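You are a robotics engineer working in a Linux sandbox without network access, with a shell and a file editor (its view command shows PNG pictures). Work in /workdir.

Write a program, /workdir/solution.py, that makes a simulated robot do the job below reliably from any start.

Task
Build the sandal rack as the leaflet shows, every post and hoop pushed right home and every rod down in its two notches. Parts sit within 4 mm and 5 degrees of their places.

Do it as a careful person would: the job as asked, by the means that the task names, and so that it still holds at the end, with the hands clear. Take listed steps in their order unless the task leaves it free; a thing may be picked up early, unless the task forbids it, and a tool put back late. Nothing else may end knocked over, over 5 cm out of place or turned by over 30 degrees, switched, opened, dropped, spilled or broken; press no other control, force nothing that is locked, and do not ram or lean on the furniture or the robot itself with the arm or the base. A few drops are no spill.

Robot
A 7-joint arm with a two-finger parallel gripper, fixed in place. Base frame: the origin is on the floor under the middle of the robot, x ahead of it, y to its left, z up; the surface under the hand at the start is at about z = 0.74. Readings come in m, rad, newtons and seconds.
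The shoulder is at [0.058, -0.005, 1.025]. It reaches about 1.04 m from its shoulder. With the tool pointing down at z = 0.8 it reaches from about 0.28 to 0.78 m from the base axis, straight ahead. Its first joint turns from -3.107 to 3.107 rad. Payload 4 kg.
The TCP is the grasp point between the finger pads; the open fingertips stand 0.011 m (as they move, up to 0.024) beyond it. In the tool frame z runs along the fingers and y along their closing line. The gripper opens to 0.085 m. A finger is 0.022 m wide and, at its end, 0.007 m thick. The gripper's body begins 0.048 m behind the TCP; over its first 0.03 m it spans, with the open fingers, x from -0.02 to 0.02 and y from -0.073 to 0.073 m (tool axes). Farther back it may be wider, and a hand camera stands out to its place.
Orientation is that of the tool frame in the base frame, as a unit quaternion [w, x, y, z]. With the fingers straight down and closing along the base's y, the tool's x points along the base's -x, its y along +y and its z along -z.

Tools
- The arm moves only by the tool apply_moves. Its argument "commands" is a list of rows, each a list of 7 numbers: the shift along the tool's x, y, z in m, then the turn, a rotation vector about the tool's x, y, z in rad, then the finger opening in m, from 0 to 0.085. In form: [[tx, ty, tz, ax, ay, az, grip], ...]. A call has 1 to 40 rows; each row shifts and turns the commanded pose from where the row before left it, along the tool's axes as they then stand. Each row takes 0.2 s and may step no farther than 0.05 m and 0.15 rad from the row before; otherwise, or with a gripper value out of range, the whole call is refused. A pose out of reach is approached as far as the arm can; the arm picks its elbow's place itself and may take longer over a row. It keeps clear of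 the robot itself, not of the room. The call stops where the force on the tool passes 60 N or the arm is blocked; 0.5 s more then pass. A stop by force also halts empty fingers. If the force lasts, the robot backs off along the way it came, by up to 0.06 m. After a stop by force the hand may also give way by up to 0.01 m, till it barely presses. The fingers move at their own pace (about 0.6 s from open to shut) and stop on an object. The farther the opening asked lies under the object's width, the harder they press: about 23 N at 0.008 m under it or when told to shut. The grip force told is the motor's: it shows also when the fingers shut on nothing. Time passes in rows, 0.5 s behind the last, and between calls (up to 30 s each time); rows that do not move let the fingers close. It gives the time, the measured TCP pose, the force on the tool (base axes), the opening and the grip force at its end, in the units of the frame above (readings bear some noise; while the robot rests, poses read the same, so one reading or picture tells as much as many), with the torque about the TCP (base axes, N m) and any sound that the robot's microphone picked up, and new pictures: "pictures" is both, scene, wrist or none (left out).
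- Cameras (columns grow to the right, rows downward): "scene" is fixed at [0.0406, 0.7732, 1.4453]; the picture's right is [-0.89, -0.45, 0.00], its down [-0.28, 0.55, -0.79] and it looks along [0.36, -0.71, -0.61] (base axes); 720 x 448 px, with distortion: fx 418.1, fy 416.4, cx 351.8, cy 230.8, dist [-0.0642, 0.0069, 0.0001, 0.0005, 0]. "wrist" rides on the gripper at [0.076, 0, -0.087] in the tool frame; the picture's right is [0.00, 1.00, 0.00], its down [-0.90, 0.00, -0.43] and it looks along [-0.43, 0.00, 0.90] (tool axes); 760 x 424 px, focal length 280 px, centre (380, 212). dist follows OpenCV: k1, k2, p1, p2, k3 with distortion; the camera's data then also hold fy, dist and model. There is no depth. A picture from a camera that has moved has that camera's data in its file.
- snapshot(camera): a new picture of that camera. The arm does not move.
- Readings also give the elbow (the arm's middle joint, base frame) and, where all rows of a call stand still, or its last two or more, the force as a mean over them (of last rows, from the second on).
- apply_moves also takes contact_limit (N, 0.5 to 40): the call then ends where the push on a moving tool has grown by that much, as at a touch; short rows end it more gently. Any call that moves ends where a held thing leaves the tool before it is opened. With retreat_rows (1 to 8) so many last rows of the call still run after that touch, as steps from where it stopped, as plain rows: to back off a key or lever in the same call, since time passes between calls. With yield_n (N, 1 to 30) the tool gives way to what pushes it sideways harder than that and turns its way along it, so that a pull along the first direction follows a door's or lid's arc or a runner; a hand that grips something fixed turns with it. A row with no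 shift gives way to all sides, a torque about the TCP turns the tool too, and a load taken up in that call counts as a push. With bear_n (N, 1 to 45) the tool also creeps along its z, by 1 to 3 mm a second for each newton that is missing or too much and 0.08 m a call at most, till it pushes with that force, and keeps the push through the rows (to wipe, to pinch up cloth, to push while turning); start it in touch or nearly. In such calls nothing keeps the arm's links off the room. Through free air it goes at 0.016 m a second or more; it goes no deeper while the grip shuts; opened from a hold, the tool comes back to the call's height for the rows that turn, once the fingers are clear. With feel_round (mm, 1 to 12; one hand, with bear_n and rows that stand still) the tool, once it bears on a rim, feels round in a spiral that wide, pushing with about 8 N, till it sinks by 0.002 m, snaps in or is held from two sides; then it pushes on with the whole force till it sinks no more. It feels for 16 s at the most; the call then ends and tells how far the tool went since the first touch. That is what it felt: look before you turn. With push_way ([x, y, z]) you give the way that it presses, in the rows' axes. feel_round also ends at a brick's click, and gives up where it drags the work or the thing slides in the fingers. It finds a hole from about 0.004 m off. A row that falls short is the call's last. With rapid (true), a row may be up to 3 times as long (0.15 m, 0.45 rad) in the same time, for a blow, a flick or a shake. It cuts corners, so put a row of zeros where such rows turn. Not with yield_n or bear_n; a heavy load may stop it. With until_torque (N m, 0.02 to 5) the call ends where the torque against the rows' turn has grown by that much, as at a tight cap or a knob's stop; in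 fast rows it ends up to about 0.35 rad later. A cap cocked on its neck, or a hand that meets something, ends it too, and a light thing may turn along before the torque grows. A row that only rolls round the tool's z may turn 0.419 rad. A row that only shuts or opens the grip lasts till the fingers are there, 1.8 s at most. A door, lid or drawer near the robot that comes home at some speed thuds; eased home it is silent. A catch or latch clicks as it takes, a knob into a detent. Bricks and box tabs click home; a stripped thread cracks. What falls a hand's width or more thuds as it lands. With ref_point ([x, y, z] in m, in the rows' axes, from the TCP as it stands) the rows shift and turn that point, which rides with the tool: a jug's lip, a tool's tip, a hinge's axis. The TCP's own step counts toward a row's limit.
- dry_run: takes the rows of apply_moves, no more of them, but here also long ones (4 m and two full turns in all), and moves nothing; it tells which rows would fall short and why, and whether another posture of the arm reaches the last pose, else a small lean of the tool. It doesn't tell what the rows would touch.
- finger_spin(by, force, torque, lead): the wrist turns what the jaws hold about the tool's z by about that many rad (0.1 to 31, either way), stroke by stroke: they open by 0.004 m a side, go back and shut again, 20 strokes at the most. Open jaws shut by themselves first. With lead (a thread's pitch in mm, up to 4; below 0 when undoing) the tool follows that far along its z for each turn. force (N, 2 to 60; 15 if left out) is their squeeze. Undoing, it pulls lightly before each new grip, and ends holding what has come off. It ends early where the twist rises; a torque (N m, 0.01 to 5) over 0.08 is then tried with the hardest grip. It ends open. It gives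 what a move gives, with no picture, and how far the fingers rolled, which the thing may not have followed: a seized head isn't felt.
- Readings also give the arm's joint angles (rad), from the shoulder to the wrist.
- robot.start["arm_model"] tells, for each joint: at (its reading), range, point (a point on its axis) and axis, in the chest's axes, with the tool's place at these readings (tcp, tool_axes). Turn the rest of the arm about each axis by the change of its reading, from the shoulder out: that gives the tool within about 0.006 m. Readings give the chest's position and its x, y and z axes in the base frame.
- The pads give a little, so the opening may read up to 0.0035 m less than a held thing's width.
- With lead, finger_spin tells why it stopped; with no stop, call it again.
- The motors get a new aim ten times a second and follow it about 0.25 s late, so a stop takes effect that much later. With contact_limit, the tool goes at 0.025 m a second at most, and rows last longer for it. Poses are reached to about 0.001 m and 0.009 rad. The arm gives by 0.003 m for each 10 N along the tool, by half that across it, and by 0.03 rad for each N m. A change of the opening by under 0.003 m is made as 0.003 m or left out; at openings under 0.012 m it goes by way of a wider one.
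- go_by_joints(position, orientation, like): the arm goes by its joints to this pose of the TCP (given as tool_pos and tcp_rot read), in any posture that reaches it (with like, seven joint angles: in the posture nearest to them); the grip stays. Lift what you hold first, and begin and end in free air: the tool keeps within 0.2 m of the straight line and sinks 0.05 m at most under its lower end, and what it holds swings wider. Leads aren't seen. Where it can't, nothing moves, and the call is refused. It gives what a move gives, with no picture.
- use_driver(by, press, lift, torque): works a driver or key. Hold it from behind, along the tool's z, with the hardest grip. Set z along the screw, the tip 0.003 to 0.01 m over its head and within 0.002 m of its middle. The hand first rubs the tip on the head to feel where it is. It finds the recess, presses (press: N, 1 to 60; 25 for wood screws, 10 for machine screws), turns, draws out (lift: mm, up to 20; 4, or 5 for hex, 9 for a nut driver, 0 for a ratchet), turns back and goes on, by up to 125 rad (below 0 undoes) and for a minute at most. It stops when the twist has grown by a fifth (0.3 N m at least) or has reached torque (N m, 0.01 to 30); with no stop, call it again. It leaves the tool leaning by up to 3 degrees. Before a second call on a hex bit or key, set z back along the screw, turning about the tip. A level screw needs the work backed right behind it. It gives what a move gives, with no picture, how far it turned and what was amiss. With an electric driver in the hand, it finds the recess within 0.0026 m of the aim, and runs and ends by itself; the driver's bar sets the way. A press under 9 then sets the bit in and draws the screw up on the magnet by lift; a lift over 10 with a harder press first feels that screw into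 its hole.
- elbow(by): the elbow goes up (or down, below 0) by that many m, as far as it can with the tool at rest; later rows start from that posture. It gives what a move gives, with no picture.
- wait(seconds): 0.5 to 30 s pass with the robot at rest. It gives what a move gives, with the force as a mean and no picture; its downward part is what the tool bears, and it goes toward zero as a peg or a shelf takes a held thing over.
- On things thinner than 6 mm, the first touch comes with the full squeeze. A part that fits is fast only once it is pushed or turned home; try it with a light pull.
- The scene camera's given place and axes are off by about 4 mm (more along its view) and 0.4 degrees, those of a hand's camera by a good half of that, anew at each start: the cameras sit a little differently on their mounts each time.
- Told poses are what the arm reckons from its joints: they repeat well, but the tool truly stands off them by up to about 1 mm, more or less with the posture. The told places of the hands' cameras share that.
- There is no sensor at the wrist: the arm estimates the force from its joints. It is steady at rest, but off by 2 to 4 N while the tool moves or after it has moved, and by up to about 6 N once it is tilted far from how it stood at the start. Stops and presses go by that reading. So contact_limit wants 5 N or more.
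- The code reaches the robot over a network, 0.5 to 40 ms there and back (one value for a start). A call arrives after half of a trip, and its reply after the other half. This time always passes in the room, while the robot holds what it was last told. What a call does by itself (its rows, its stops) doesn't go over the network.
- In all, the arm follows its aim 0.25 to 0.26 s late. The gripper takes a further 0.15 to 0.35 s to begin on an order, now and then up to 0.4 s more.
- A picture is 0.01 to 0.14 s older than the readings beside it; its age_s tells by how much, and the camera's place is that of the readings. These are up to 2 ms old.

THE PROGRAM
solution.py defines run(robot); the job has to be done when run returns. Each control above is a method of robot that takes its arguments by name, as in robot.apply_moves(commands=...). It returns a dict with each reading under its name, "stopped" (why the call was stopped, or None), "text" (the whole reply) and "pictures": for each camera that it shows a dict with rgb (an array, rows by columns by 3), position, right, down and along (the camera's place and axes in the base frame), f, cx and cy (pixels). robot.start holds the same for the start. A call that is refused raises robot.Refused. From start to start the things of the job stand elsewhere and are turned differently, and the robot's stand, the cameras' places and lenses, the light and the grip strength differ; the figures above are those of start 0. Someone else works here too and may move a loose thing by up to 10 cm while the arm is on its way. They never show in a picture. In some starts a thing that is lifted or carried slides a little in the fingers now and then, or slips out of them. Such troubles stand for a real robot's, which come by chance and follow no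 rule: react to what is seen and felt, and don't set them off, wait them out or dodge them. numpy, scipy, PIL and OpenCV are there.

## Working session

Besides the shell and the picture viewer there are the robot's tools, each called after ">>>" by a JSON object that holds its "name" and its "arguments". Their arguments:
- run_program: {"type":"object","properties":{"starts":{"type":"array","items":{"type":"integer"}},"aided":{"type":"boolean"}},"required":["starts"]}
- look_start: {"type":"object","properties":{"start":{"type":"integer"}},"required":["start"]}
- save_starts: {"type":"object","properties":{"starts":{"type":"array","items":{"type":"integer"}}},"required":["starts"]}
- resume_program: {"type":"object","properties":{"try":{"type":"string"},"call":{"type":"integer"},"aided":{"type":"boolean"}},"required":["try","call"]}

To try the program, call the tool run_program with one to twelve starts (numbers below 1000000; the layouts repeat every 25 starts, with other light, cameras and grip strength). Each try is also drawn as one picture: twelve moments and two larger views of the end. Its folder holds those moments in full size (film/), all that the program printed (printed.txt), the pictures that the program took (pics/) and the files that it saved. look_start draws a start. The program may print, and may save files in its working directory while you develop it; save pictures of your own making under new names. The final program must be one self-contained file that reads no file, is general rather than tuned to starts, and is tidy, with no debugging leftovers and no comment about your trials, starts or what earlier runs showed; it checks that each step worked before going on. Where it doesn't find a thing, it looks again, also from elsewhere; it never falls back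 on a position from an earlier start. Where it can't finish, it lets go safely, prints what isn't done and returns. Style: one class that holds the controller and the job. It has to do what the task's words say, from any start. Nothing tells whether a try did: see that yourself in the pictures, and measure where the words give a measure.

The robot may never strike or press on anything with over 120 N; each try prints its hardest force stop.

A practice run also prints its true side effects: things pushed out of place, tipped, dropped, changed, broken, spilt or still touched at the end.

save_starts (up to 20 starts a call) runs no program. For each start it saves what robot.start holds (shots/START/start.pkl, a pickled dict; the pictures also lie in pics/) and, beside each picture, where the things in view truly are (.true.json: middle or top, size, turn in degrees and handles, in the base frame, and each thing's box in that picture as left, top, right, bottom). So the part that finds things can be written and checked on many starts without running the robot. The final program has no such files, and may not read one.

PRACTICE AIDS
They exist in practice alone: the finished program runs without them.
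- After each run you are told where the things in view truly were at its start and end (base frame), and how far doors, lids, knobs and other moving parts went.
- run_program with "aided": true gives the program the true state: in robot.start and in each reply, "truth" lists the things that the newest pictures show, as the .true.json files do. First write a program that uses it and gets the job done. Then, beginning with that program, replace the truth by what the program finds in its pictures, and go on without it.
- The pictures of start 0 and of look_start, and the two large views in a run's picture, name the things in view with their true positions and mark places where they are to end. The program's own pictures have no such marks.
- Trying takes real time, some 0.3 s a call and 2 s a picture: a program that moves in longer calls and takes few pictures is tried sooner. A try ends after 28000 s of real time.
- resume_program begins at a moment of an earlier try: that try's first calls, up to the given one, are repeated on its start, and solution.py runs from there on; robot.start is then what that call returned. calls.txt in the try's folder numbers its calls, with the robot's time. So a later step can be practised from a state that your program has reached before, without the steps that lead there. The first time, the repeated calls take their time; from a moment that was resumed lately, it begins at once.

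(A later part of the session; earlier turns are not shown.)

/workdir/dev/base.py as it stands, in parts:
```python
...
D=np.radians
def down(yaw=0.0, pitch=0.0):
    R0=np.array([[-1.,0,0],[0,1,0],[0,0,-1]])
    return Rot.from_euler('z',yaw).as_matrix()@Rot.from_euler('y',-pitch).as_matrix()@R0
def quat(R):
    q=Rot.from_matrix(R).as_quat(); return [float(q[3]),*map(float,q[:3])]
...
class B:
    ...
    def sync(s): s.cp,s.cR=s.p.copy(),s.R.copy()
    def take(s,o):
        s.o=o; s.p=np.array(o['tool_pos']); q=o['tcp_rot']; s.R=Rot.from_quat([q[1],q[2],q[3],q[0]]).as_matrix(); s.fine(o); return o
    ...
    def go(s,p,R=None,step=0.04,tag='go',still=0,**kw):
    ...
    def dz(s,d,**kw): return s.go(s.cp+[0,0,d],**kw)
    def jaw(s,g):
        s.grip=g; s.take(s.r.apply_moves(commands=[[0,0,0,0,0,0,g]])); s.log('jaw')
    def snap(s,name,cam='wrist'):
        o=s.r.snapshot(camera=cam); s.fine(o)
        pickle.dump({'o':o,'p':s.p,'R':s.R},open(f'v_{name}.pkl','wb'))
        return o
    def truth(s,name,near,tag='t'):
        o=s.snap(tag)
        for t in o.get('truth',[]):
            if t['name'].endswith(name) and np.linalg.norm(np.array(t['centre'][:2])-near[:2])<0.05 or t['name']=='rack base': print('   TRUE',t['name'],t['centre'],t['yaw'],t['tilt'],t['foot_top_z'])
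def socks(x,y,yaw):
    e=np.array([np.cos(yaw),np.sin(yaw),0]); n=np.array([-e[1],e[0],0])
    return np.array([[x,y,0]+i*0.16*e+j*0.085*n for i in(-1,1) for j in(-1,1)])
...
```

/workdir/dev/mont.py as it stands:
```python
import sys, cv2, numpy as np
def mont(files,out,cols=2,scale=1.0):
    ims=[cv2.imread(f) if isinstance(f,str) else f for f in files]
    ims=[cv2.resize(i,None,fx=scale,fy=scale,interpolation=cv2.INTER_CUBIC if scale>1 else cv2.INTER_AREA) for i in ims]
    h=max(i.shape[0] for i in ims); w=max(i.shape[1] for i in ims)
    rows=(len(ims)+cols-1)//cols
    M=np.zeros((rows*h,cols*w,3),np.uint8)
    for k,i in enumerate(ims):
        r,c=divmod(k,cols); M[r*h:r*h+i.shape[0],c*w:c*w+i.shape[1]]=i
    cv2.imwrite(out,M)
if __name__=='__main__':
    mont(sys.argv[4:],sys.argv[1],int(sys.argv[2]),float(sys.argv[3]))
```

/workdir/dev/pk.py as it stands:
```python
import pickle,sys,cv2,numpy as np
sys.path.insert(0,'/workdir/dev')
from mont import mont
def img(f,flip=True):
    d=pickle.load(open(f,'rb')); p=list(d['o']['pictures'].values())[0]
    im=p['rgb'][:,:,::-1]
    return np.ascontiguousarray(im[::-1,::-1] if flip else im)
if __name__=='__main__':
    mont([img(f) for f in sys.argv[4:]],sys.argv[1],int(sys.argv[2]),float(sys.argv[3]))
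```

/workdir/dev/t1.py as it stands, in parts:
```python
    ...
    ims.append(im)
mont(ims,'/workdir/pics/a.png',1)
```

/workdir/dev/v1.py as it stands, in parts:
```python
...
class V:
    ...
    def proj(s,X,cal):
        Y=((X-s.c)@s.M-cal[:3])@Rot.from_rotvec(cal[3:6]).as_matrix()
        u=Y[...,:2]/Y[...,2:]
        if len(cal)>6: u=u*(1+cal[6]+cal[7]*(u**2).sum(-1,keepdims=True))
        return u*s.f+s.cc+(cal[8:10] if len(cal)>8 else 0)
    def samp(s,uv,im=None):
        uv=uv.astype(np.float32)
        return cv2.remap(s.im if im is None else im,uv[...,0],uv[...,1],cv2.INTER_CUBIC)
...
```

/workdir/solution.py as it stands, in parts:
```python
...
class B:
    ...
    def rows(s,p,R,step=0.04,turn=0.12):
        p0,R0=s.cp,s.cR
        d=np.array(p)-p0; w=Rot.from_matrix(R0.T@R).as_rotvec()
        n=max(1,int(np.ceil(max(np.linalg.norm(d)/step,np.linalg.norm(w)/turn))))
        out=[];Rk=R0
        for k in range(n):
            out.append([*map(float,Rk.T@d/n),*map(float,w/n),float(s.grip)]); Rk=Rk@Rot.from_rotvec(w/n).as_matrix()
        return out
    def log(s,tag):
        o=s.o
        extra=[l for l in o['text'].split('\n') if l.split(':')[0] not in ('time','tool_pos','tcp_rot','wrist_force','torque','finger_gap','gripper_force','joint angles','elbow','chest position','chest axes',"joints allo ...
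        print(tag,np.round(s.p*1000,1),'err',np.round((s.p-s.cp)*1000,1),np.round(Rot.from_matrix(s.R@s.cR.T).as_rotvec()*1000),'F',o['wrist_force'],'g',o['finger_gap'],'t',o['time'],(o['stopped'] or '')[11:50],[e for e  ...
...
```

```bash
cd /workdir
cat >> dev/base.py <<'E'
PECK=[(0,0)]+[(r*np.cos(a),r*np.sin(a)) for r,n in((0.0014,6),(0.0028,12)) for a in np.arange(n)*2*np.pi/n]
def settle(b,p,R,lever):
    cp,cR=np.array(p,float),R
    for k in range(4):
        b.go(cp,cR,tag='',still=1,pictures='wrist')
        e=np.array([b.p+b.R@l-(p+R@l) for l in lever])
        if np.abs(e[:,:2]).max()<0.0005: break
        cp=cp-0.7*e.mean(0)
        w=Rot.from_matrix(b.R@R.T).as_rotvec()
        if len(lever)>1: cR=Rot.from_rotvec([0,0,-0.7*w[2]]).as_matrix()@cR
    return k,np.round(e*1000,1).tolist()
def peck(b,T,R,lever,depth=0.006):
    for i,o in enumerate(PECK):
        p=T+[o[0],o[1],0.003]
        s=settle(b,p,R,np.array(lever)); c0,R0=b.cp.copy(),b.cR
        b.go(c0-[0,0,0.003+depth],step=0.002,contact_limit=5,tag='',pictures='wrist')
        print('peck',i,s,np.round((b.p-T)*1000,1),b.o['wrist_force'],bool(b.o['stopped']))
        b.cp[:2]=c0[:2]; b.cR=R0
        if b.p[2]<T[2]-0.003: return True
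        b.go(c0,tag='')
    raise RuntimeError('peck')
def push(b,n,step,tag):
    for i in range(n):
        b.dz(-step,tag='',still=2)
        if tag: print('  push',np.round(b.cp[2]*1000,1),np.round(b.p[2]*1000,1),b.o['wrist_force'],[l for l in b.o['text'].split('\n') if 'sound' in l or 'click' in l])
def press(b,p,R,F=30):
    b.grip=0; b.go(p+[0,0,0.05],R,tag='',still=3); b.go(p+[0,0,0.04],R,tag='')
    b.go(p+[0,0,0.0],step=0.003,contact_limit=6,tag='',pictures='wrist'); z0=b.p[2]; b.cp[:2]=p[:2]; b.cR=R
    b.go(p+[0,0,-0.01],step=0.002,contact_limit=F,tag='',pictures='wrist'); z1=b.p[2]; b.cp[:2]=p[:2]; b.cR=R
    print('press top',round(z0*1000-23.7,1),round(z1*1000-23.7,1),b.o['wrist_force'],[l for l in b.o['text'].split('\n') if 'sound' in l or 'click' in l])
    b.go(p+[0,0,0.07],R,tag=''); return z1-0.0237
E
cat dev/base.py > solution.py; cat >> solution.py <<'E'
def run(robot):
    b=B(robot)
    b.take(robot.go_by_joints(position=[0.5,-0.1,1.05],orientation=quat(down(np.pi)),like=[-0.2,0.4,0,1.4,0,1.3,0])); b.sync()
    S=socks(0.5202,-0.1502,-1.4492)
    R=down(D(180))
    for k in range(4):
        P=np.array([0.387,-0.445-0.05*k,0])
        b.grip=0.036
        b.go(P+[0,0,0.96],R,tag=''); settle(b,P+[0,0,0.852],R,[np.zeros(3)]); b.jaw(0.006); b.snap(f'grip{k}')
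        tip=b.R.T@(P+[0,0,0.746]-b.p); tip[1]=0; print('tip',tip)
        b.dz(0.05,step=0.01,tag=''); b.go(P+[0,0,1.0],tag='')
        b.go(S[k]+[0,0,1.0],tag=''); b.go(S[k]+[0,0.03,0.9],tag='',still=1); b.snap(f'beside{k}')
        peck(b,S[k]+[0,0,0.771]-R@tip,R,[tip])
        if k==0:
            push(b,13,0.002,'x'); push(b,6,-0.002,'x'); b.truth('post',S[k])
        else: push(b,1,0.012,'x');push(b,3,0.004,'x')
        b.jaw(0.036); b.go(S[k]+[0,0,0.92],R,tag='');  b.truth('post',S[k],f'post{k}')
        press(b,S[k]+[0,0,0.865],R)
    for k,(P,yaw) in enumerate((([0.33,-0.255,0],94),([0.542,-0.538,0],169))):
        P=np.array(P); R=down(D(yaw)); b.grip=0.05
        b.go(b.cp*[1,1,0]+[0,0,0.98],tag=''); b.go(P+[0,0,0.93],R,tag=''); b.go(P+[0,0,0.83],R); settle(b,P+[0,0,0.781],R,[np.zeros(3)]); b.jaw(0.016); b.snap(f'rgrip{k}')
        c=b.R.T@(P+[0,0,0.74]-b.p); c[1]=0; print('c',c)
        b.dz(0.05,step=0.02,tag=''); b.go(P+[0,0,0.93],tag='');b.snap(f'rheld{k}')
        T=(S[2*k]+S[2*k+1])/2; R=down(-1.4492+1.5*np.pi)
        b.go(T+[0,0.04,0.93],R,still=1);b.snap(f'rbeside{k}')
        peck(b,T+[0,0,0.865]-R@c,R,[c+[0.085,0,0],c-[0.085,0,0]])
        push(b,10,0.002,'x'); b.truth('rail',T)
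        b.jaw(0.05); b.go(T+[0,0,0.96],R,tag=''); b.truth('rail',T,f'rail{k}')
        for q in (T+0.025*R[:,0],S[2*k],S[2*k+1]):
            press(b,q+[0,0,0.89],R,40)
        b.grip=0.085; b.go(T+[0,0,0.96],R,tag='',still=4); b.truth('rail',T,f'railb{k}')
E
```

```text
(no output)
```

>>> {"name": "run_program", "arguments": {"starts": [0], "aided": true}}

```text
start 0: the program ran to its end; ended at 322 s after 248 calls; force stops 0; side effects: none; picture: runs/008_start0/film.png
truly, at the start (base frame, m): rack base middle [0.52, -0.15, 0.755], turned -83.0 degrees; short post middle [0.333, -0.445, 0.806], turned -90.0 degrees; short post middle [0.333, -0.495, 0.806], turned -90.0 degrees; short post middle [0.333, -0.545, 0.806], turned -90.0 degrees; short post middle [0.333, -0.595, 0.806], turned -90.0 degrees; side rail middle [0.33, -0.255, 0.762], turned 4.0 degrees; side rail middle [0.647, -0.448, 0.762], turned 104.0 degrees; shelf rod middle [0.318, 0.29, 0.758], turned -90.0 degrees; shelf rod middle [0.363, 0.29, 0.758], turned -90.0 degrees; shelf rod middle [0.408, 0.29, 0.758], turned -90.0 degrees; short post middle [0.387, -0.445, 0.806], turned -90.0 degrees; short post middle [0.387, -0.495, 0.806], turned -90.0 degrees; short post middle [0.387, -0.545, 0.806], turned -90.0 degrees; short post middle [0.387, -0.595, 0.806], turned -90.0 degrees; side rail middle [0.542, -0.538, 0.762], turned -101.0 degrees; side rail middle [0.553, -0.669, 0.762], turned 127.0 degrees
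truly, at the end (base frame, m): rack base middle [0.519, -0.152, 0.755], turned -83.0 degrees; short post middle [0.333, -0.445, 0.806], turned -90.0 degrees; short post middle [0.333, -0.495, 0.806], turned -90.0 degrees; short post middle [0.333, -0.545, 0.806], turned -90.0 degrees; short post middle [0.333, -0.595, 0.806], turned -90.0 degrees; side rail middle [0.499, 0.007, 0.867], turned 97.0 degrees; side rail middle [0.647, -0.448, 0.762], turned 104.0 degrees; shelf rod middle [0.318, 0.29, 0.758], turned -90.0 degrees; shelf rod middle [0.363, 0.29, 0.758], turned -90.0 degrees; shelf rod middle [0.408, 0.29, 0.758], turned -90.0 degrees; short post middle [0.415, -0.003, 0.805], turned -94.0 degrees; short post middle [0.584, 0.018, 0.805], turned -93.0 degrees; short post middle [0.422, -0.269, 0.764], turned -83.0 degrees; short post middle [0.623, -0.3, 0.805], turned -82.0 degrees; side rail middle [0.519, -0.531, 0.762], turned -96.0 degrees; side rail middle [0.553, -0.669, 0.762], turned 127.0 degrees
  -5.] F [-0.3, 0.6, 1.3] g 0.026 t 202.9  
c [-0.00063018  0.          0.04069862]
go [509.8  47.3 922.8] err [ 9.  -1.3 -7.2] [ -9. -25.  -5.] F [0.7, 0.0, -0.7] g 0.026 t 208.7  
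peck 0 (3, [[-0.9, 0.0, 1.0], [-0.8, -0.4, -2.1]]) [-1.1  0.6 -6.5] [1.1, 0.6, 0.4] False
  push 904.0 897.4 [0.8, 1.0, 0.7] []
  push 902.0 895.1 [-0.2, 1.5, 1.1] []
  push 900.0 893.5 [-0.2, 1.7, 0.8] []
  push 898.0 891.2 [-0.4, 1.1, 0.4] []
  push 896.0 889.5 [-0.4, 1.0, 0.5] []
  push 894.0 887.1 [0.0, 0.0, 0.8] []
  push 892.0 885.9 [0.1, 0.3, 1.3] []
  push 890.0 885.4 [-1.0, 0.2, 4.2] []
  push 888.0 885.4 [-1.4, 0.4, 8.9] []
  push 886.0 885.3 [-1.7, 0.0, 12.6] []
   TRUE rack base [0.519, -0.152, 0.755] -83.0 0 [0.74, 0.771]
   TRUE side rail [0.501, 0.009, 0.867] 97.0 1 [0.845, 0.889]
jaw [501.3   9.2 885.5] err [10.9 -2.1 -0.5] [-10. -27.  -4.] F [0.0, 0.4, 0.7] g 0.0504 t 226.9  
   TRUE rack base [0.519, -0.152, 0.755] -83.0 0 [0.74, 0.771]
   TRUE side rail [0.499, 0.007, 0.867] 97.0 0 [0.845, 0.889]
press top 889.3 889.0 [0.7, 0.6, 2.7] []
press top 889.2 889.4 [-0.1, -1.0, 2.3] []
press top 889.5 889.3 [0.8, 1.0, 3.3] []
   TRUE rack base [0.519, -0.152, 0.755] -83.0 0 [0.74, 0.771]
   TRUE side rail [0.499, 0.007, 0.867] 97.0 0 [0.845, 0.889]
go [ 564.4 -521.7  838.9] err [22.4 16.3  8.9] [-22. -64.  -0.] F [2.0, 0.7, -0.4] g 0.0499 t 263.0  
jaw [ 542.2 -537.7  780.9] err [27.1 13.7 10.5] [-27. -70.   8.] F [2.4, 0.9, 6.8] g 0.0517 t 273.6  
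c [-0.00354211  0.          0.04045252]
go [ 539.  -269.1  930.2] err [-0.6 -0.1  0.2] [ 2.  4. -2.] F [0.5, 0.2, -1.1] g 0.0161 t 278.6  
peck 0 (0, [[-0.3, -0.3, -0.1], [-0.3, -0.4, 0.2]]) [-0.1 -0.5 -5.8] [0.8, 0.4, 0.8] False
  push 897.5 897.2 [1.3, 0.3, 1.1] []
  push 895.5 895.5 [1.1, 0.4, 1.2] []
  push 893.5 893.3 [1.4, -0.6, 1.3] []
  push 891.5 891.5 [1.5, -0.6, 1.2] []
  push 889.5 889.2 [1.0, -1.0, 1.8] []
  push 887.5 887.4 [1.1, -1.1, 1.6] []
  push 885.5 885.5 [0.7, -0.5, 0.6] []
  push 883.5 883.5 [0.9, -0.7, -0.3] []
  push 881.5 882.1 [1.7, -0.9, -0.7] []
  push 879.5 880.0 [2.4, -0.5, -0.8] []
   TRUE rack base [0.519, -0.152, 0.755] -83.0 0 [0.74, 0.771]
jaw [ 542.8 -308.6  880. ] err [-0.3 -0.   0.5] [-0.  2.  0.] F [2.2, -0.6, -0.7] g 0.0499 t 293.4  
   TRUE rack base [0.519, -0.152, 0.755] -83.0 0 [0.74, 0.771]
press top 865.5 855.2 [1.4, -0.4, 2.0] []
press top 864.5 854.8 [0.4, 0.3, 1.5] []
press top 864.9 864.9 [0.2, -0.5, 14.1] []
   TRUE rack base [0.519, -0.152, 0.755] -83.0 0 [0.74, 0.771]
```

```bash
cd /workdir; cat $(ls -d runs/* | tail -1)/printed.txt | cut -c1-150 | head -100; tail -1 $(ls -d runs/* | tail -1)/calls.txt
```

```text
jaw [ 387.1 -444.9  853.1] err [0.1 0.1 1.1] [-4. -6. -4.] F [0.3, -0.3, -0.3] g 0.0161 t 14.1  
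tip [-0.00093683  0.          0.10719388]
peck 0 (2, [[0.3, 0.2, 0.1]]) [-0.3  0.7 -5.9] [0.5, 0.1, 0.7] False
  push 870.5 870.3 [0.8, 0.1, 0.9] []
  push 868.5 868.6 [1.1, 0.1, 0.7] []
  push 866.5 866.6 [0.8, -0.2, 0.9] []
  push 864.5 864.6 [0.8, 0.2, 0.8] []
  push 862.5 861.8 [0.6, 0.3, 0.5] []
  push 860.5 860.4 [0.3, 0.6, 1.1] []
  push 858.5 858.3 [0.4, 0.6, 1.1] []
  push 856.5 856.2 [-0.7, 0.4, 1.5] []
  push 854.5 854.0 [-0.9, 0.1, 1.1] []
  push 852.5 852.6 [-0.4, 0.0, 0.2] []
  push 850.5 852.3 [-1.1, -0.1, 4.6] []
  push 848.5 852.3 [-2.3, -0.1, 10.0] []
  push 846.5 852.2 [-2.3, 0.3, 14.0] []
  push 848.5 852.2 [-2.1, 0.0, 9.8] []
  push 850.5 852.2 [-0.4, -0.1, 4.8] []
  push 852.5 852.2 [-0.5, -0.4, 0.4] []
  push 854.5 854.0 [-0.3, -0.5, -1.3] []
  push 856.5 856.2 [0.6, -0.2, -1.9] []
  push 858.5 858.3 [0.9, -0.1, -1.7] []
   TRUE rack base [0.52, -0.15, 0.755] -83.0 0 [0.74, 0.771]
   TRUE short post [0.417, -0.002, 0.811] -90.0 1 [0.751, 0.871]
jaw [417.2  -1.3 858.2] err [ 2.1  0.  -0.3] [-4. -4. -4.] F [0.8, -0.1, -1.4] g 0.0356 t 50.1  
   TRUE rack base [0.52, -0.15, 0.755] -83.0 0 [0.74, 0.771]
   TRUE short post [0.416, -0.002, 0.805] -90.0 0 [0.745, 0.865]
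press top 865.2 865.2 [0.9, 0.7, 0.5] []
jaw [ 386.5 -495.2  853. ] err [0.2 0.6 1.9] [-4.  0. -4.] F [1.9, 1.1, -0.6] g 0.0161 t 66.1  
tip [0.00022076 0.         0.10676792]
peck 0 (3, [[-0.1, 0.4, 0.2]]) [ 0.4  0.6 -6.4] [0.9, -0.8, 1.2] False
  push 860.2 859.7 [0.7, 0.6, 0.6] []
  push 856.2 855.5 [0.8, 1.5, 0.4] []
  push 852.2 852.0 [1.2, 0.8, 1.4] []
  push 848.2 852.0 [-0.5, 0.6, 7.8] []
jaw [585.   19.6 852. ] err [2.  0.5 3.8] [-4.  2. -4.] F [1.5, 0.9, 1.0] g 0.0356 t 86.4  
   TRUE rack base [0.52, -0.15, 0.755] -83.0 0 [0.74, 0.771]
   TRUE short post [0.585, 0.019, 0.805] -90.0 0 [0.745, 0.865]
press top 865.1 865.3 [1.5, 0.1, 0.2] []
jaw [ 387.1 -544.8  852.6] err [ 4.5  1.3 -0.3] [ -4. -16.  -4.] F [1.8, 0.1, 0.9] g 0.0161 t 104.2  
tip [-0.00227345  0.          0.10679207]
peck 0 (3, [[0.1, -0.5, -0.8]]) [-1.7  0.4 -5.9] [2.0, 0.6, -0.1] False
  push 860.2 868.5 [-1.4, 1.5, 14.9] []
  push 856.2 863.9 [-1.5, 2.4, 14.8] []
  push 852.2 860.0 [-2.1, 2.9, 15.6] []
  push 848.2 855.4 [-2.6, 2.8, 14.8] []
jaw [ 455.8 -320.   855.4] err [5.7 0.1 7.2] [ -4. -14.  -4.] F [0.6, 1.2, 0.4] g 0.0356 t 121.4  
   TRUE rack base [0.519, -0.153, 0.755] -83.0 0 [0.74, 0.771]
press top 840.3 830.3 [1.2, 0.4, 0.9] []
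jaw [ 387.2 -595.1  852. ] err [ 5.1  0.6 -1.9] [ -4. -14.  -4.] F [1.6, 0.7, -0.1] g 0.0161 t 140.3  
tip [-0.0018359   0.          0.10572165]
peck 0 (3, [[0.4, 0.1, 0.0]]) [-1.4  0.1  0.2] [0.6, -0.2, -0.7] True
peck 1 (3, [[0.5, 0.1, -0.1]]) [0.6 0.4 0.3] [1.6, 1.0, 1.9] True
peck 2 (2, [[0.4, -0.2, 0.1]]) [0.2 1.2 0.2] [2.6, 0.6, 0.9] True
peck 3 (3, [[0.6, -0.1, -0.1]]) [-1.6  1.7  0.2] [1.8, 1.6, 0.1] True
peck 4 (3, [[0.6, 0.4, -0.4]]) [-3.1 -0.6 -6.4] [1.8, -0.7, -0.8] False
  push 858.8 858.7 [0.1, -1.0, 0.2] []
  push 854.8 854.4 [0.4, 0.2, 1.8] []
  push 850.8 851.0 [0.6, 0.4, 1.8] []
  push 846.8 851.0 [-0.6, 0.9, 6.9] []
jaw [ 623.1 -298.8  850.9] err [ 5.6 -0.8  4.1] [ -4. -12.  -4.] F [0.6, 0.6, 1.5] g 0.0356 t 182.8  
   TRUE rack base [0.519, -0.152, 0.755] -83.0 0 [0.74, 0.771]
   TRUE short post [0.623, -0.3, 0.805] -82.0 0 [0.745, 0.865]
press top 865.1 865.3 [0.2, 3.4, 2.4] []
go [ 340.  -257.2  823.1] err [10.  -2.2 -6.9] [-12. -24.  -5.] F [0.9, 0.9, 0.0] g 0.0495 t 197.9  
jaw [ 329.8 -255.   780.5] err [11.1 -2.5 -7.6] [-12. -24.  -5.] F [-0.3, 0.6, 1.3] g 0.026 t 202.9  
c [-0.00063018  0.          0.04069862]
go [509.8  47.3 922.8] err [ 9.  -1.3 -7.2] [ -9. -25.  -5.] F [0.7, 0.0, -0.7] g 0.026 t 208.7  
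peck 0 (3, [[-0.9, 0.0, 1.0], [-0.8, -0.4, -2.1]]) [-1.1  0.6 -6.5] [1.1, 0.6, 0.4] False
  push 904.0 897.4 [0.8, 1.0, 0.7] []
  push 902.0 895.1 [-0.2, 1.5, 1.1] []
  push 900.0 893.5 [-0.2, 1.7, 0.8] []
  push 898.0 891.2 [-0.4, 1.1, 0.4] []
  push 896.0 889.5 [-0.4, 1.0, 0.5] []
  push 894.0 887.1 [0.0, 0.0, 0.8] []
  push 892.0 885.9 [0.1, 0.3, 1.3] []
  push 890.0 885.4 [-1.0, 0.2, 4.2] []
  push 888.0 885.4 [-1.4, 0.4, 8.9] []
  push 886.0 885.3 [-1.7, 0.0, 12.6] []
   TRUE rack base [0.519, -0.152, 0.755] -83.0 0 [0.74, 0.771]
   TRUE side rail [0.501, 0.009, 0.867] 97.0 1 [0.845, 0.889]
jaw [501.3   9.2 885.5] err [10.9 -2.1 -0.5] [-10. -27.  -4.] F [0.0, 0.4, 0.7] g 0.0504 t 226.9  
   TRUE rack base [0.519, -0.152, 0.755] -83.0 0 [0.74, 0.771]
   TRUE side rail [0.499, 0.007, 0.867] 97.0 0 [0.845, 0.889]
press top 889.3 889.0 [0.7, 0.6, 2.7] []
press top 889.2 889.4 [-0.1, -1.0, 2.3] []
press top 889.5 889.3 [0.8, 1.0, 3.3] []
   TRUE rack base [0.519, -0.152, 0.755] -83.0 0 [0.74, 0.771]
   TRUE side rail [0.499, 0.007, 0.867] 97.0 0 [0.845, 0.889]
go [ 564.4 -521.7  838.9] err [22.4 16.3  8.9] [-22. -64.  -0.] F [2.0, 0.7, -0.4] g 0.0499 t 263.0  
jaw [ 542.2 -537.7  780.9] err [27.1 13.7 10.5] [-27. -70.   8.] F [2.4, 0.9, 6.8] g 0.0517 t 273.6  
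c [-0.00354211  0.          0.04045252]
go [ 539.  -269.1  930.2] err [-0.6 -0.1  0.2] [ 2.  4. -2.] F [0.5, 0.2, -1.1] g 0.0161 t 278.6  
peck 0 (0, [[-0.3, -0.3, -0.1], [-0.3, -0.4, 0.2]]) [-0.1 -0.5 -5.8] [0.8, 0.4, 0.8] False
  push 897.5 897.2 [1.3, 0.3, 1.1] []
  push 895.5 895.5 [1.1, 0.4, 1.2] []
  push 893.5 893.3 [1.4, -0.6, 1.3] []
  push 891.5 891.5 [1.5, -0.6, 1.2] []
  push 889.5 889.2 [1.0, -1.0, 1.8] []
  push 887.5 887.4 [1.1, -1.1, 1.6] []
248 322.2 s snapshot
```

```bash
cd /workdir
python3 dev/pk.py pics/parts.png 3 0.85 runs/008_start0/v_{grip2,beside1,beside2,post1,rgrip0,rheld0,rbeside0,rail0,railb0}.pkl
```

```text
(no output)
```

View /workdir/pics/parts.png

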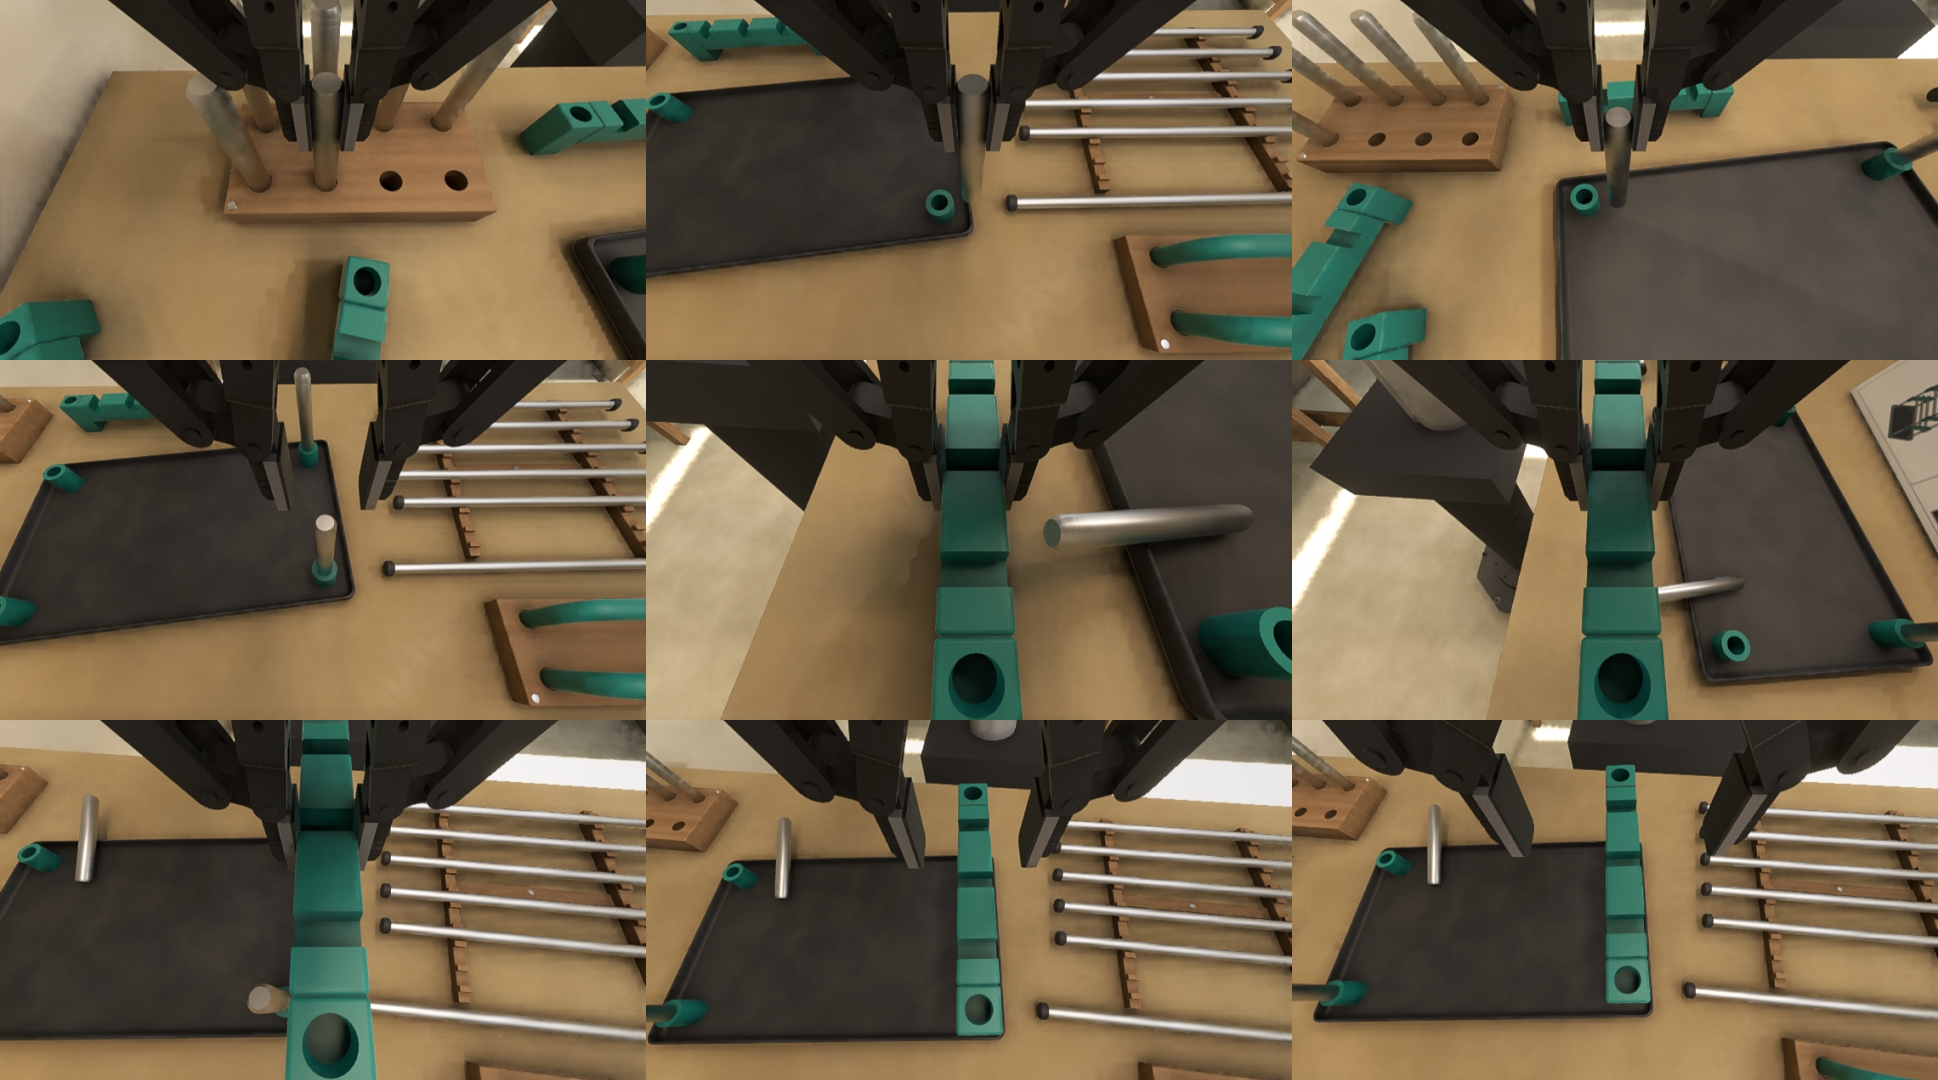

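```bash
cd /workdir
cat > dev/t2.py <<'E'
from v1 import *
cal=np.zeros(10); cal[:6]=[0.00195,-0.00034-0.0059*0.43,-0.00183+0.0059*0.903,-0.00186,-0.00097,0.0032]
def side(v,c,e,w,h,res=0.000125):
    a=np.arange(-w/2,w/2+1e-9,res); b=np.arange(h/2,-h/2-1e-9,-res)
    A,B=np.meshgrid(a,b); e=np.array(e,float)
    im=np.clip(v.samp(v.proj(np.array(c)+A[...,None]*e[0]+B[...,None]*e[1],cal)),0,255).astype(np.uint8)[:,:,::-1].copy()
    k=int(round(0.001/res))
    for x in range(0,int(w*1000)+1,5):
        cv2.line(im,(x*k,0),(x*k,8+8*(x%10==0)),(255,255,255))
        if x%10==0: cv2.putText(im,str(x-int(w*500)),(x*k-10,30),0,0.4,(255,255,255))
    for y in range(0,int(h*1000)+1,5):
        cv2.line(im,(0,y*k),(12,y*k),(255,255,255))
        if y%10==0: cv2.putText(im,str(int(h*500)-y),(14,y*k+4),0,0.4,(255,255,255))
    return im
L=lambda n,r='005':V(f'/workdir/runs/{r}_start0/v_{n}.pkl')
ims=[side(L('h2'),[0.635,0.3,0.79],[[0,1,0],[0,0,1]],0.24,0.1,0.00025),
side(L('r1'),[0.343,-0.254,0.76],[[-0.07,0.9976,0],[0,0,1]],0.24,0.1,0.00025),
side(L('rods2'),[0.496,0.44,0.7575],[[0,1,0],[1,0,0]],0.12,0.05),
side(L('p1'),[0.387,-0.445,0.81],[[0,0,1],[0,1,0]],0.16,0.06,0.001/6),
side(L('p1'),[0.36,-0.52,0.77],[[0,1,0],[1,0,0]],0.24,0.12,0.00025),
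side(L('h1'),[0.66,0.30,0.766],[[0,1,0],[1,0,0]],0.24,0.12,0.00025),
]
mont(ims,'/workdir/pics/a.png',2)
E
cd dev; python3 t2.py; python3 mont.py ../pics/m1.png 5 0.5 ../shots/{0..24}/pics/000_wrist.png
```

```text
(no output)
```

View /workdir/pics/a.png

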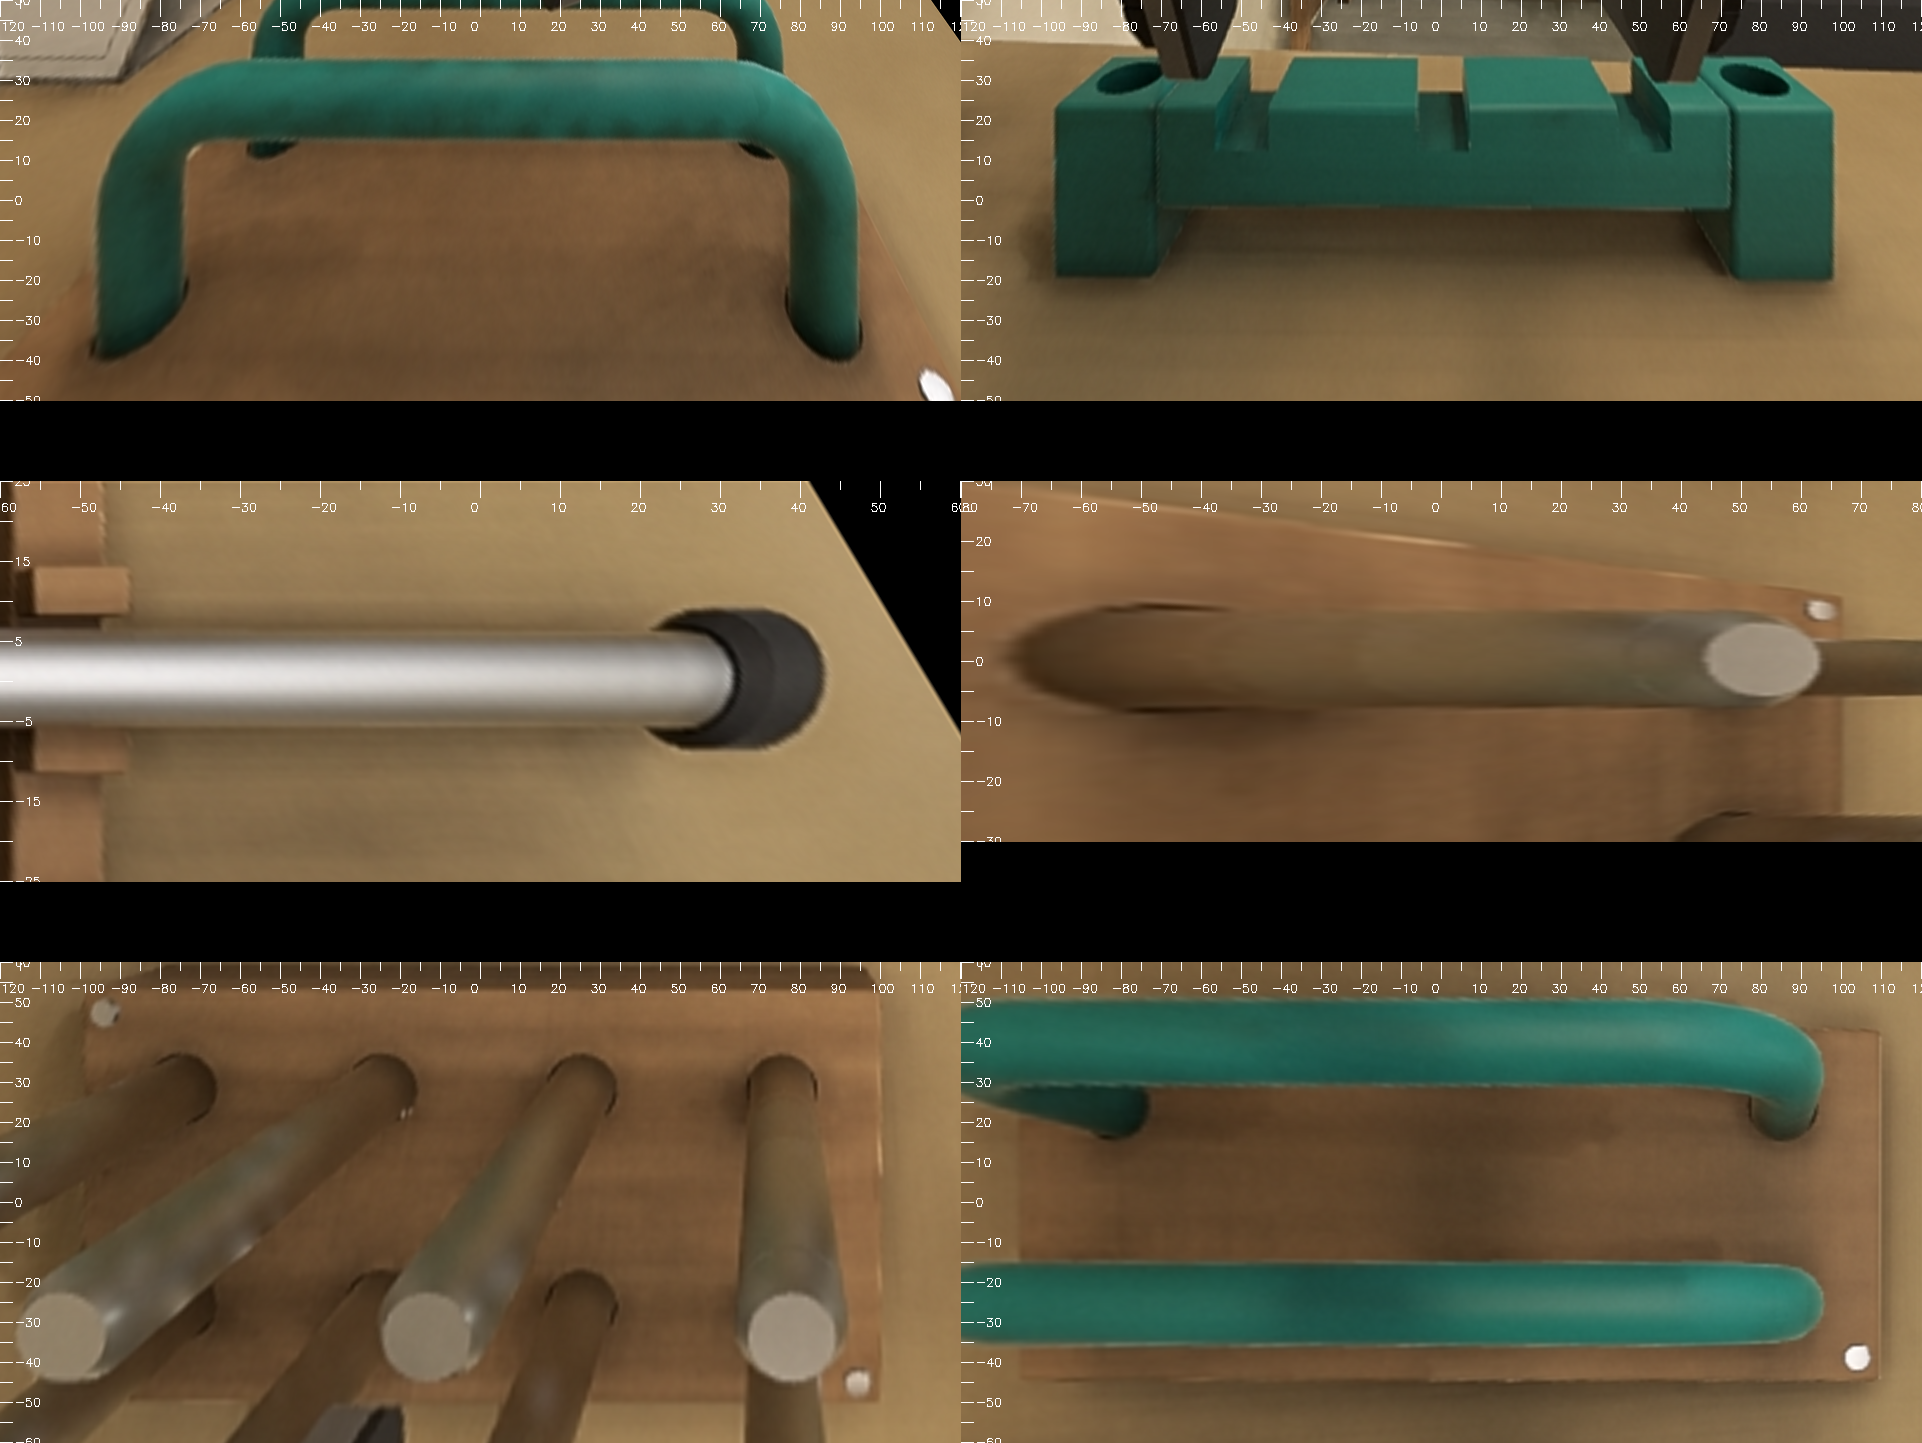

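View /workdir/pics/m1.png

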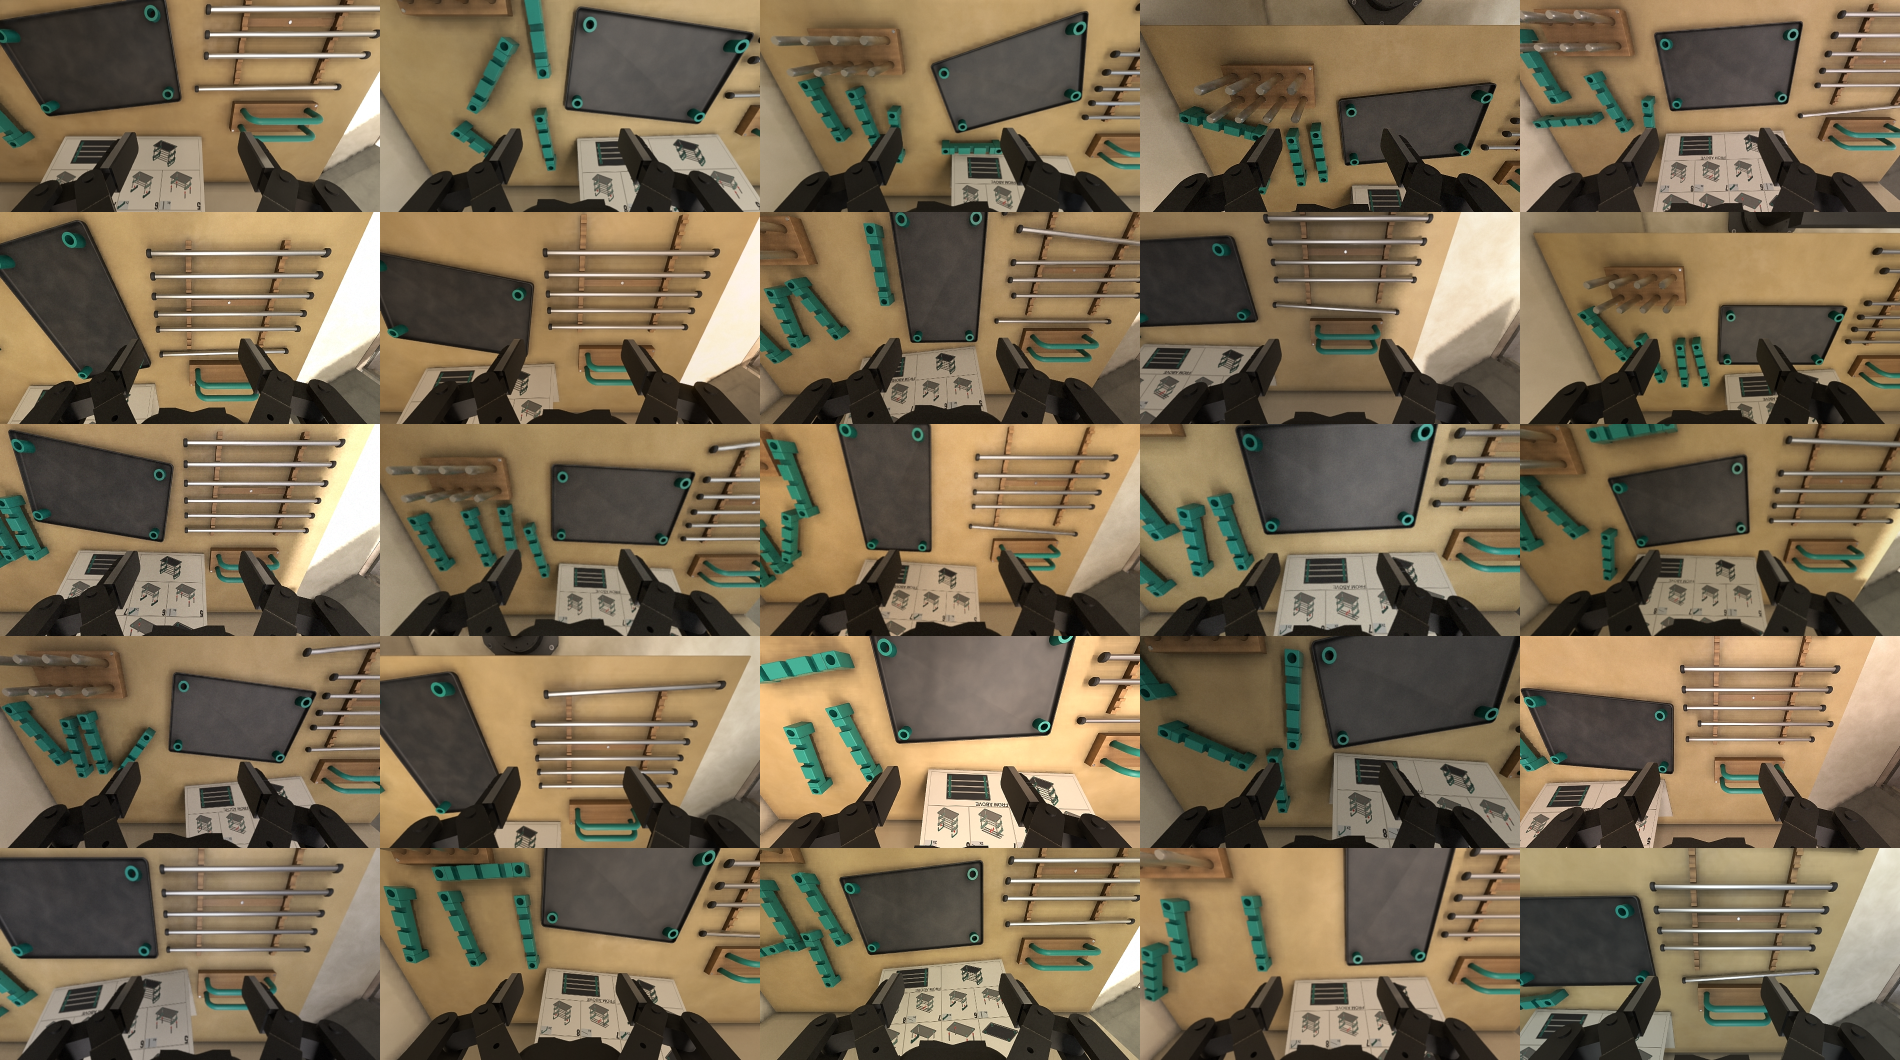

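```bash
cd /workdir; mkdir -p src
cat > src/a_head.py <<'E'
import numpy as np, cv2, pickle
from types import SimpleNamespace as Record
from scipy.spatial.transform import Rotation
inv=np.linalg.inv; norm=np.linalg.norm
def pose(shift=(0, 0, 0), turn=(0, 0, 0)):
    T = np.eye(4); T[:3, :3] = cv2.Rodrigues(np.array(turn, float))[0]; T[:3, 3] = shift
    return T
def rotvec(T): return Rotation.from_matrix(T[:3, :3]).as_rotvec()
E
cat src/a_head.py > solution.py; cat >> solution.py <<'E'
DOWN=pose(turn=(np.pi,0,0)); S=np.array([0.06,0,1.025])
def from_polar(q):
    r,az,z,tx,ty,spin=q
    return pose((S[0],S[1],0),(0,0,az))@pose((r,0,z),(tx,ty,0))@pose(turn=(0,0,spin))@DOWN
def to_polar(T):
    d=T[:3,3]-S; az=np.arctan2(d[1],d[0]); L=pose(turn=(0,0,-az))@T@DOWN
    ax=np.cross((0,0,1),L[:3,2]); tilt=ax/max(norm(ax),1e-9)*np.arccos(np.clip(L[2,2],-1,1))
    return np.array([np.hypot(*d[:2]),az,T[2,3],tilt[0],tilt[1],rotvec(pose(turn=-tilt)@L)[2]])
class A:
    def read(s,o):
        s.o=o;q=o['tcp_rot'];s.tool=pose(o['tool_pos'],Rotation.from_quat([*q[1:],q[0]]).as_rotvec())
    def go(s,T,name):
        a,b=to_polar(s.tool),to_polar(T); d=b-a
        n=int(max(np.hypot(norm(d[[0,2]]),d[1]*0.75)/0.045,(abs(d[1]+d[5])+norm(d[3:5])+abs(d[5])*0.5)/0.14))+1
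        last=s.tool;rows=[]
        for k in range(1,n+1):
            P=from_polar(a+d*k/n);e=inv(last)@P;last=P;rows.append([*map(float,e[:3,3]),*map(float,rotvec(e)),0.085])
        rows.append([0,0,0,0,0,0,0.085])
        for i in range(0,len(rows),40): s.read(s.r.apply_moves(commands=rows[i:i+40],**({'pictures':'wrist'} if i+40>=len(rows) else {})))
        if s.o['stopped'] or norm(s.tool[:3,3]-T[:3,3])>0.004: print(name,s.o['stopped'],s.o['joint angles'])
        s.log[name]=s.o
def run(robot):
    s=A();s.r=robot;s.log={'start':robot.start};s.read(robot.start)
    T=robot.start['truth']; base=[t for t in T if t['name']=='rack base'][0]['centre']; posts=np.mean([t['centre'] for t in T if t['name']=='short post'],0)
    az=to_polar(s.tool)[1]
    P=from_polar([0.45,az,1.1,0,0,0]);q=Rotation.from_matrix(P[:3,:3]).as_quat()
    s.read(robot.go_by_joints(position=P[:3,3].tolist(),orientation=[float(q[3]),*map(float,q[:3])],like=[float(az),0.4,0,1.2,0,1.5,0]))
    print(s.o['joint angles'],s.o['time'])
    for i,(r,az) in enumerate(((0.42,1.0),(0.45,0.5),(0.66,0.4),(0.47,0),(0.45,-0.5),(0.68,-0.45),(0.72,-0.8),(0.52,-1.05))):
        s.go(from_polar([r,az,1.05,0,-0.44,0]),f'sv{i}')
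    q=to_polar(pose(posts)@DOWN)
    for i,sp in enumerate((-0.9,0.9)): s.go(from_polar([q[0],q[1],0.98,0,0,sp]),f'po{i}')
    q=to_polar(pose(base)@DOWN)
    for i,(sp,z,ty) in enumerate(((2.2,0.96,0),(0.75,0.92,0),(-0.75,0.92,0),(-2.2,0.96,0))): s.go(from_polar([q[0],q[1],z,0,ty,sp]),f'ca{i}')
    s.go(from_polar([q[0]-0.13,q[1],0.92,0,-0.7,0]),'ca4')
    s.go(from_polar([q[0],q[1]-0.25,0.92,0.6,0,0]),'ca5')
    s.go(from_polar([q[0],q[1]+0.25,0.92,-0.6,0,0]),'ca6')
    pickle.dump(s.log,open('log.pkl','wb'))
E
```

```text
(no output)
```

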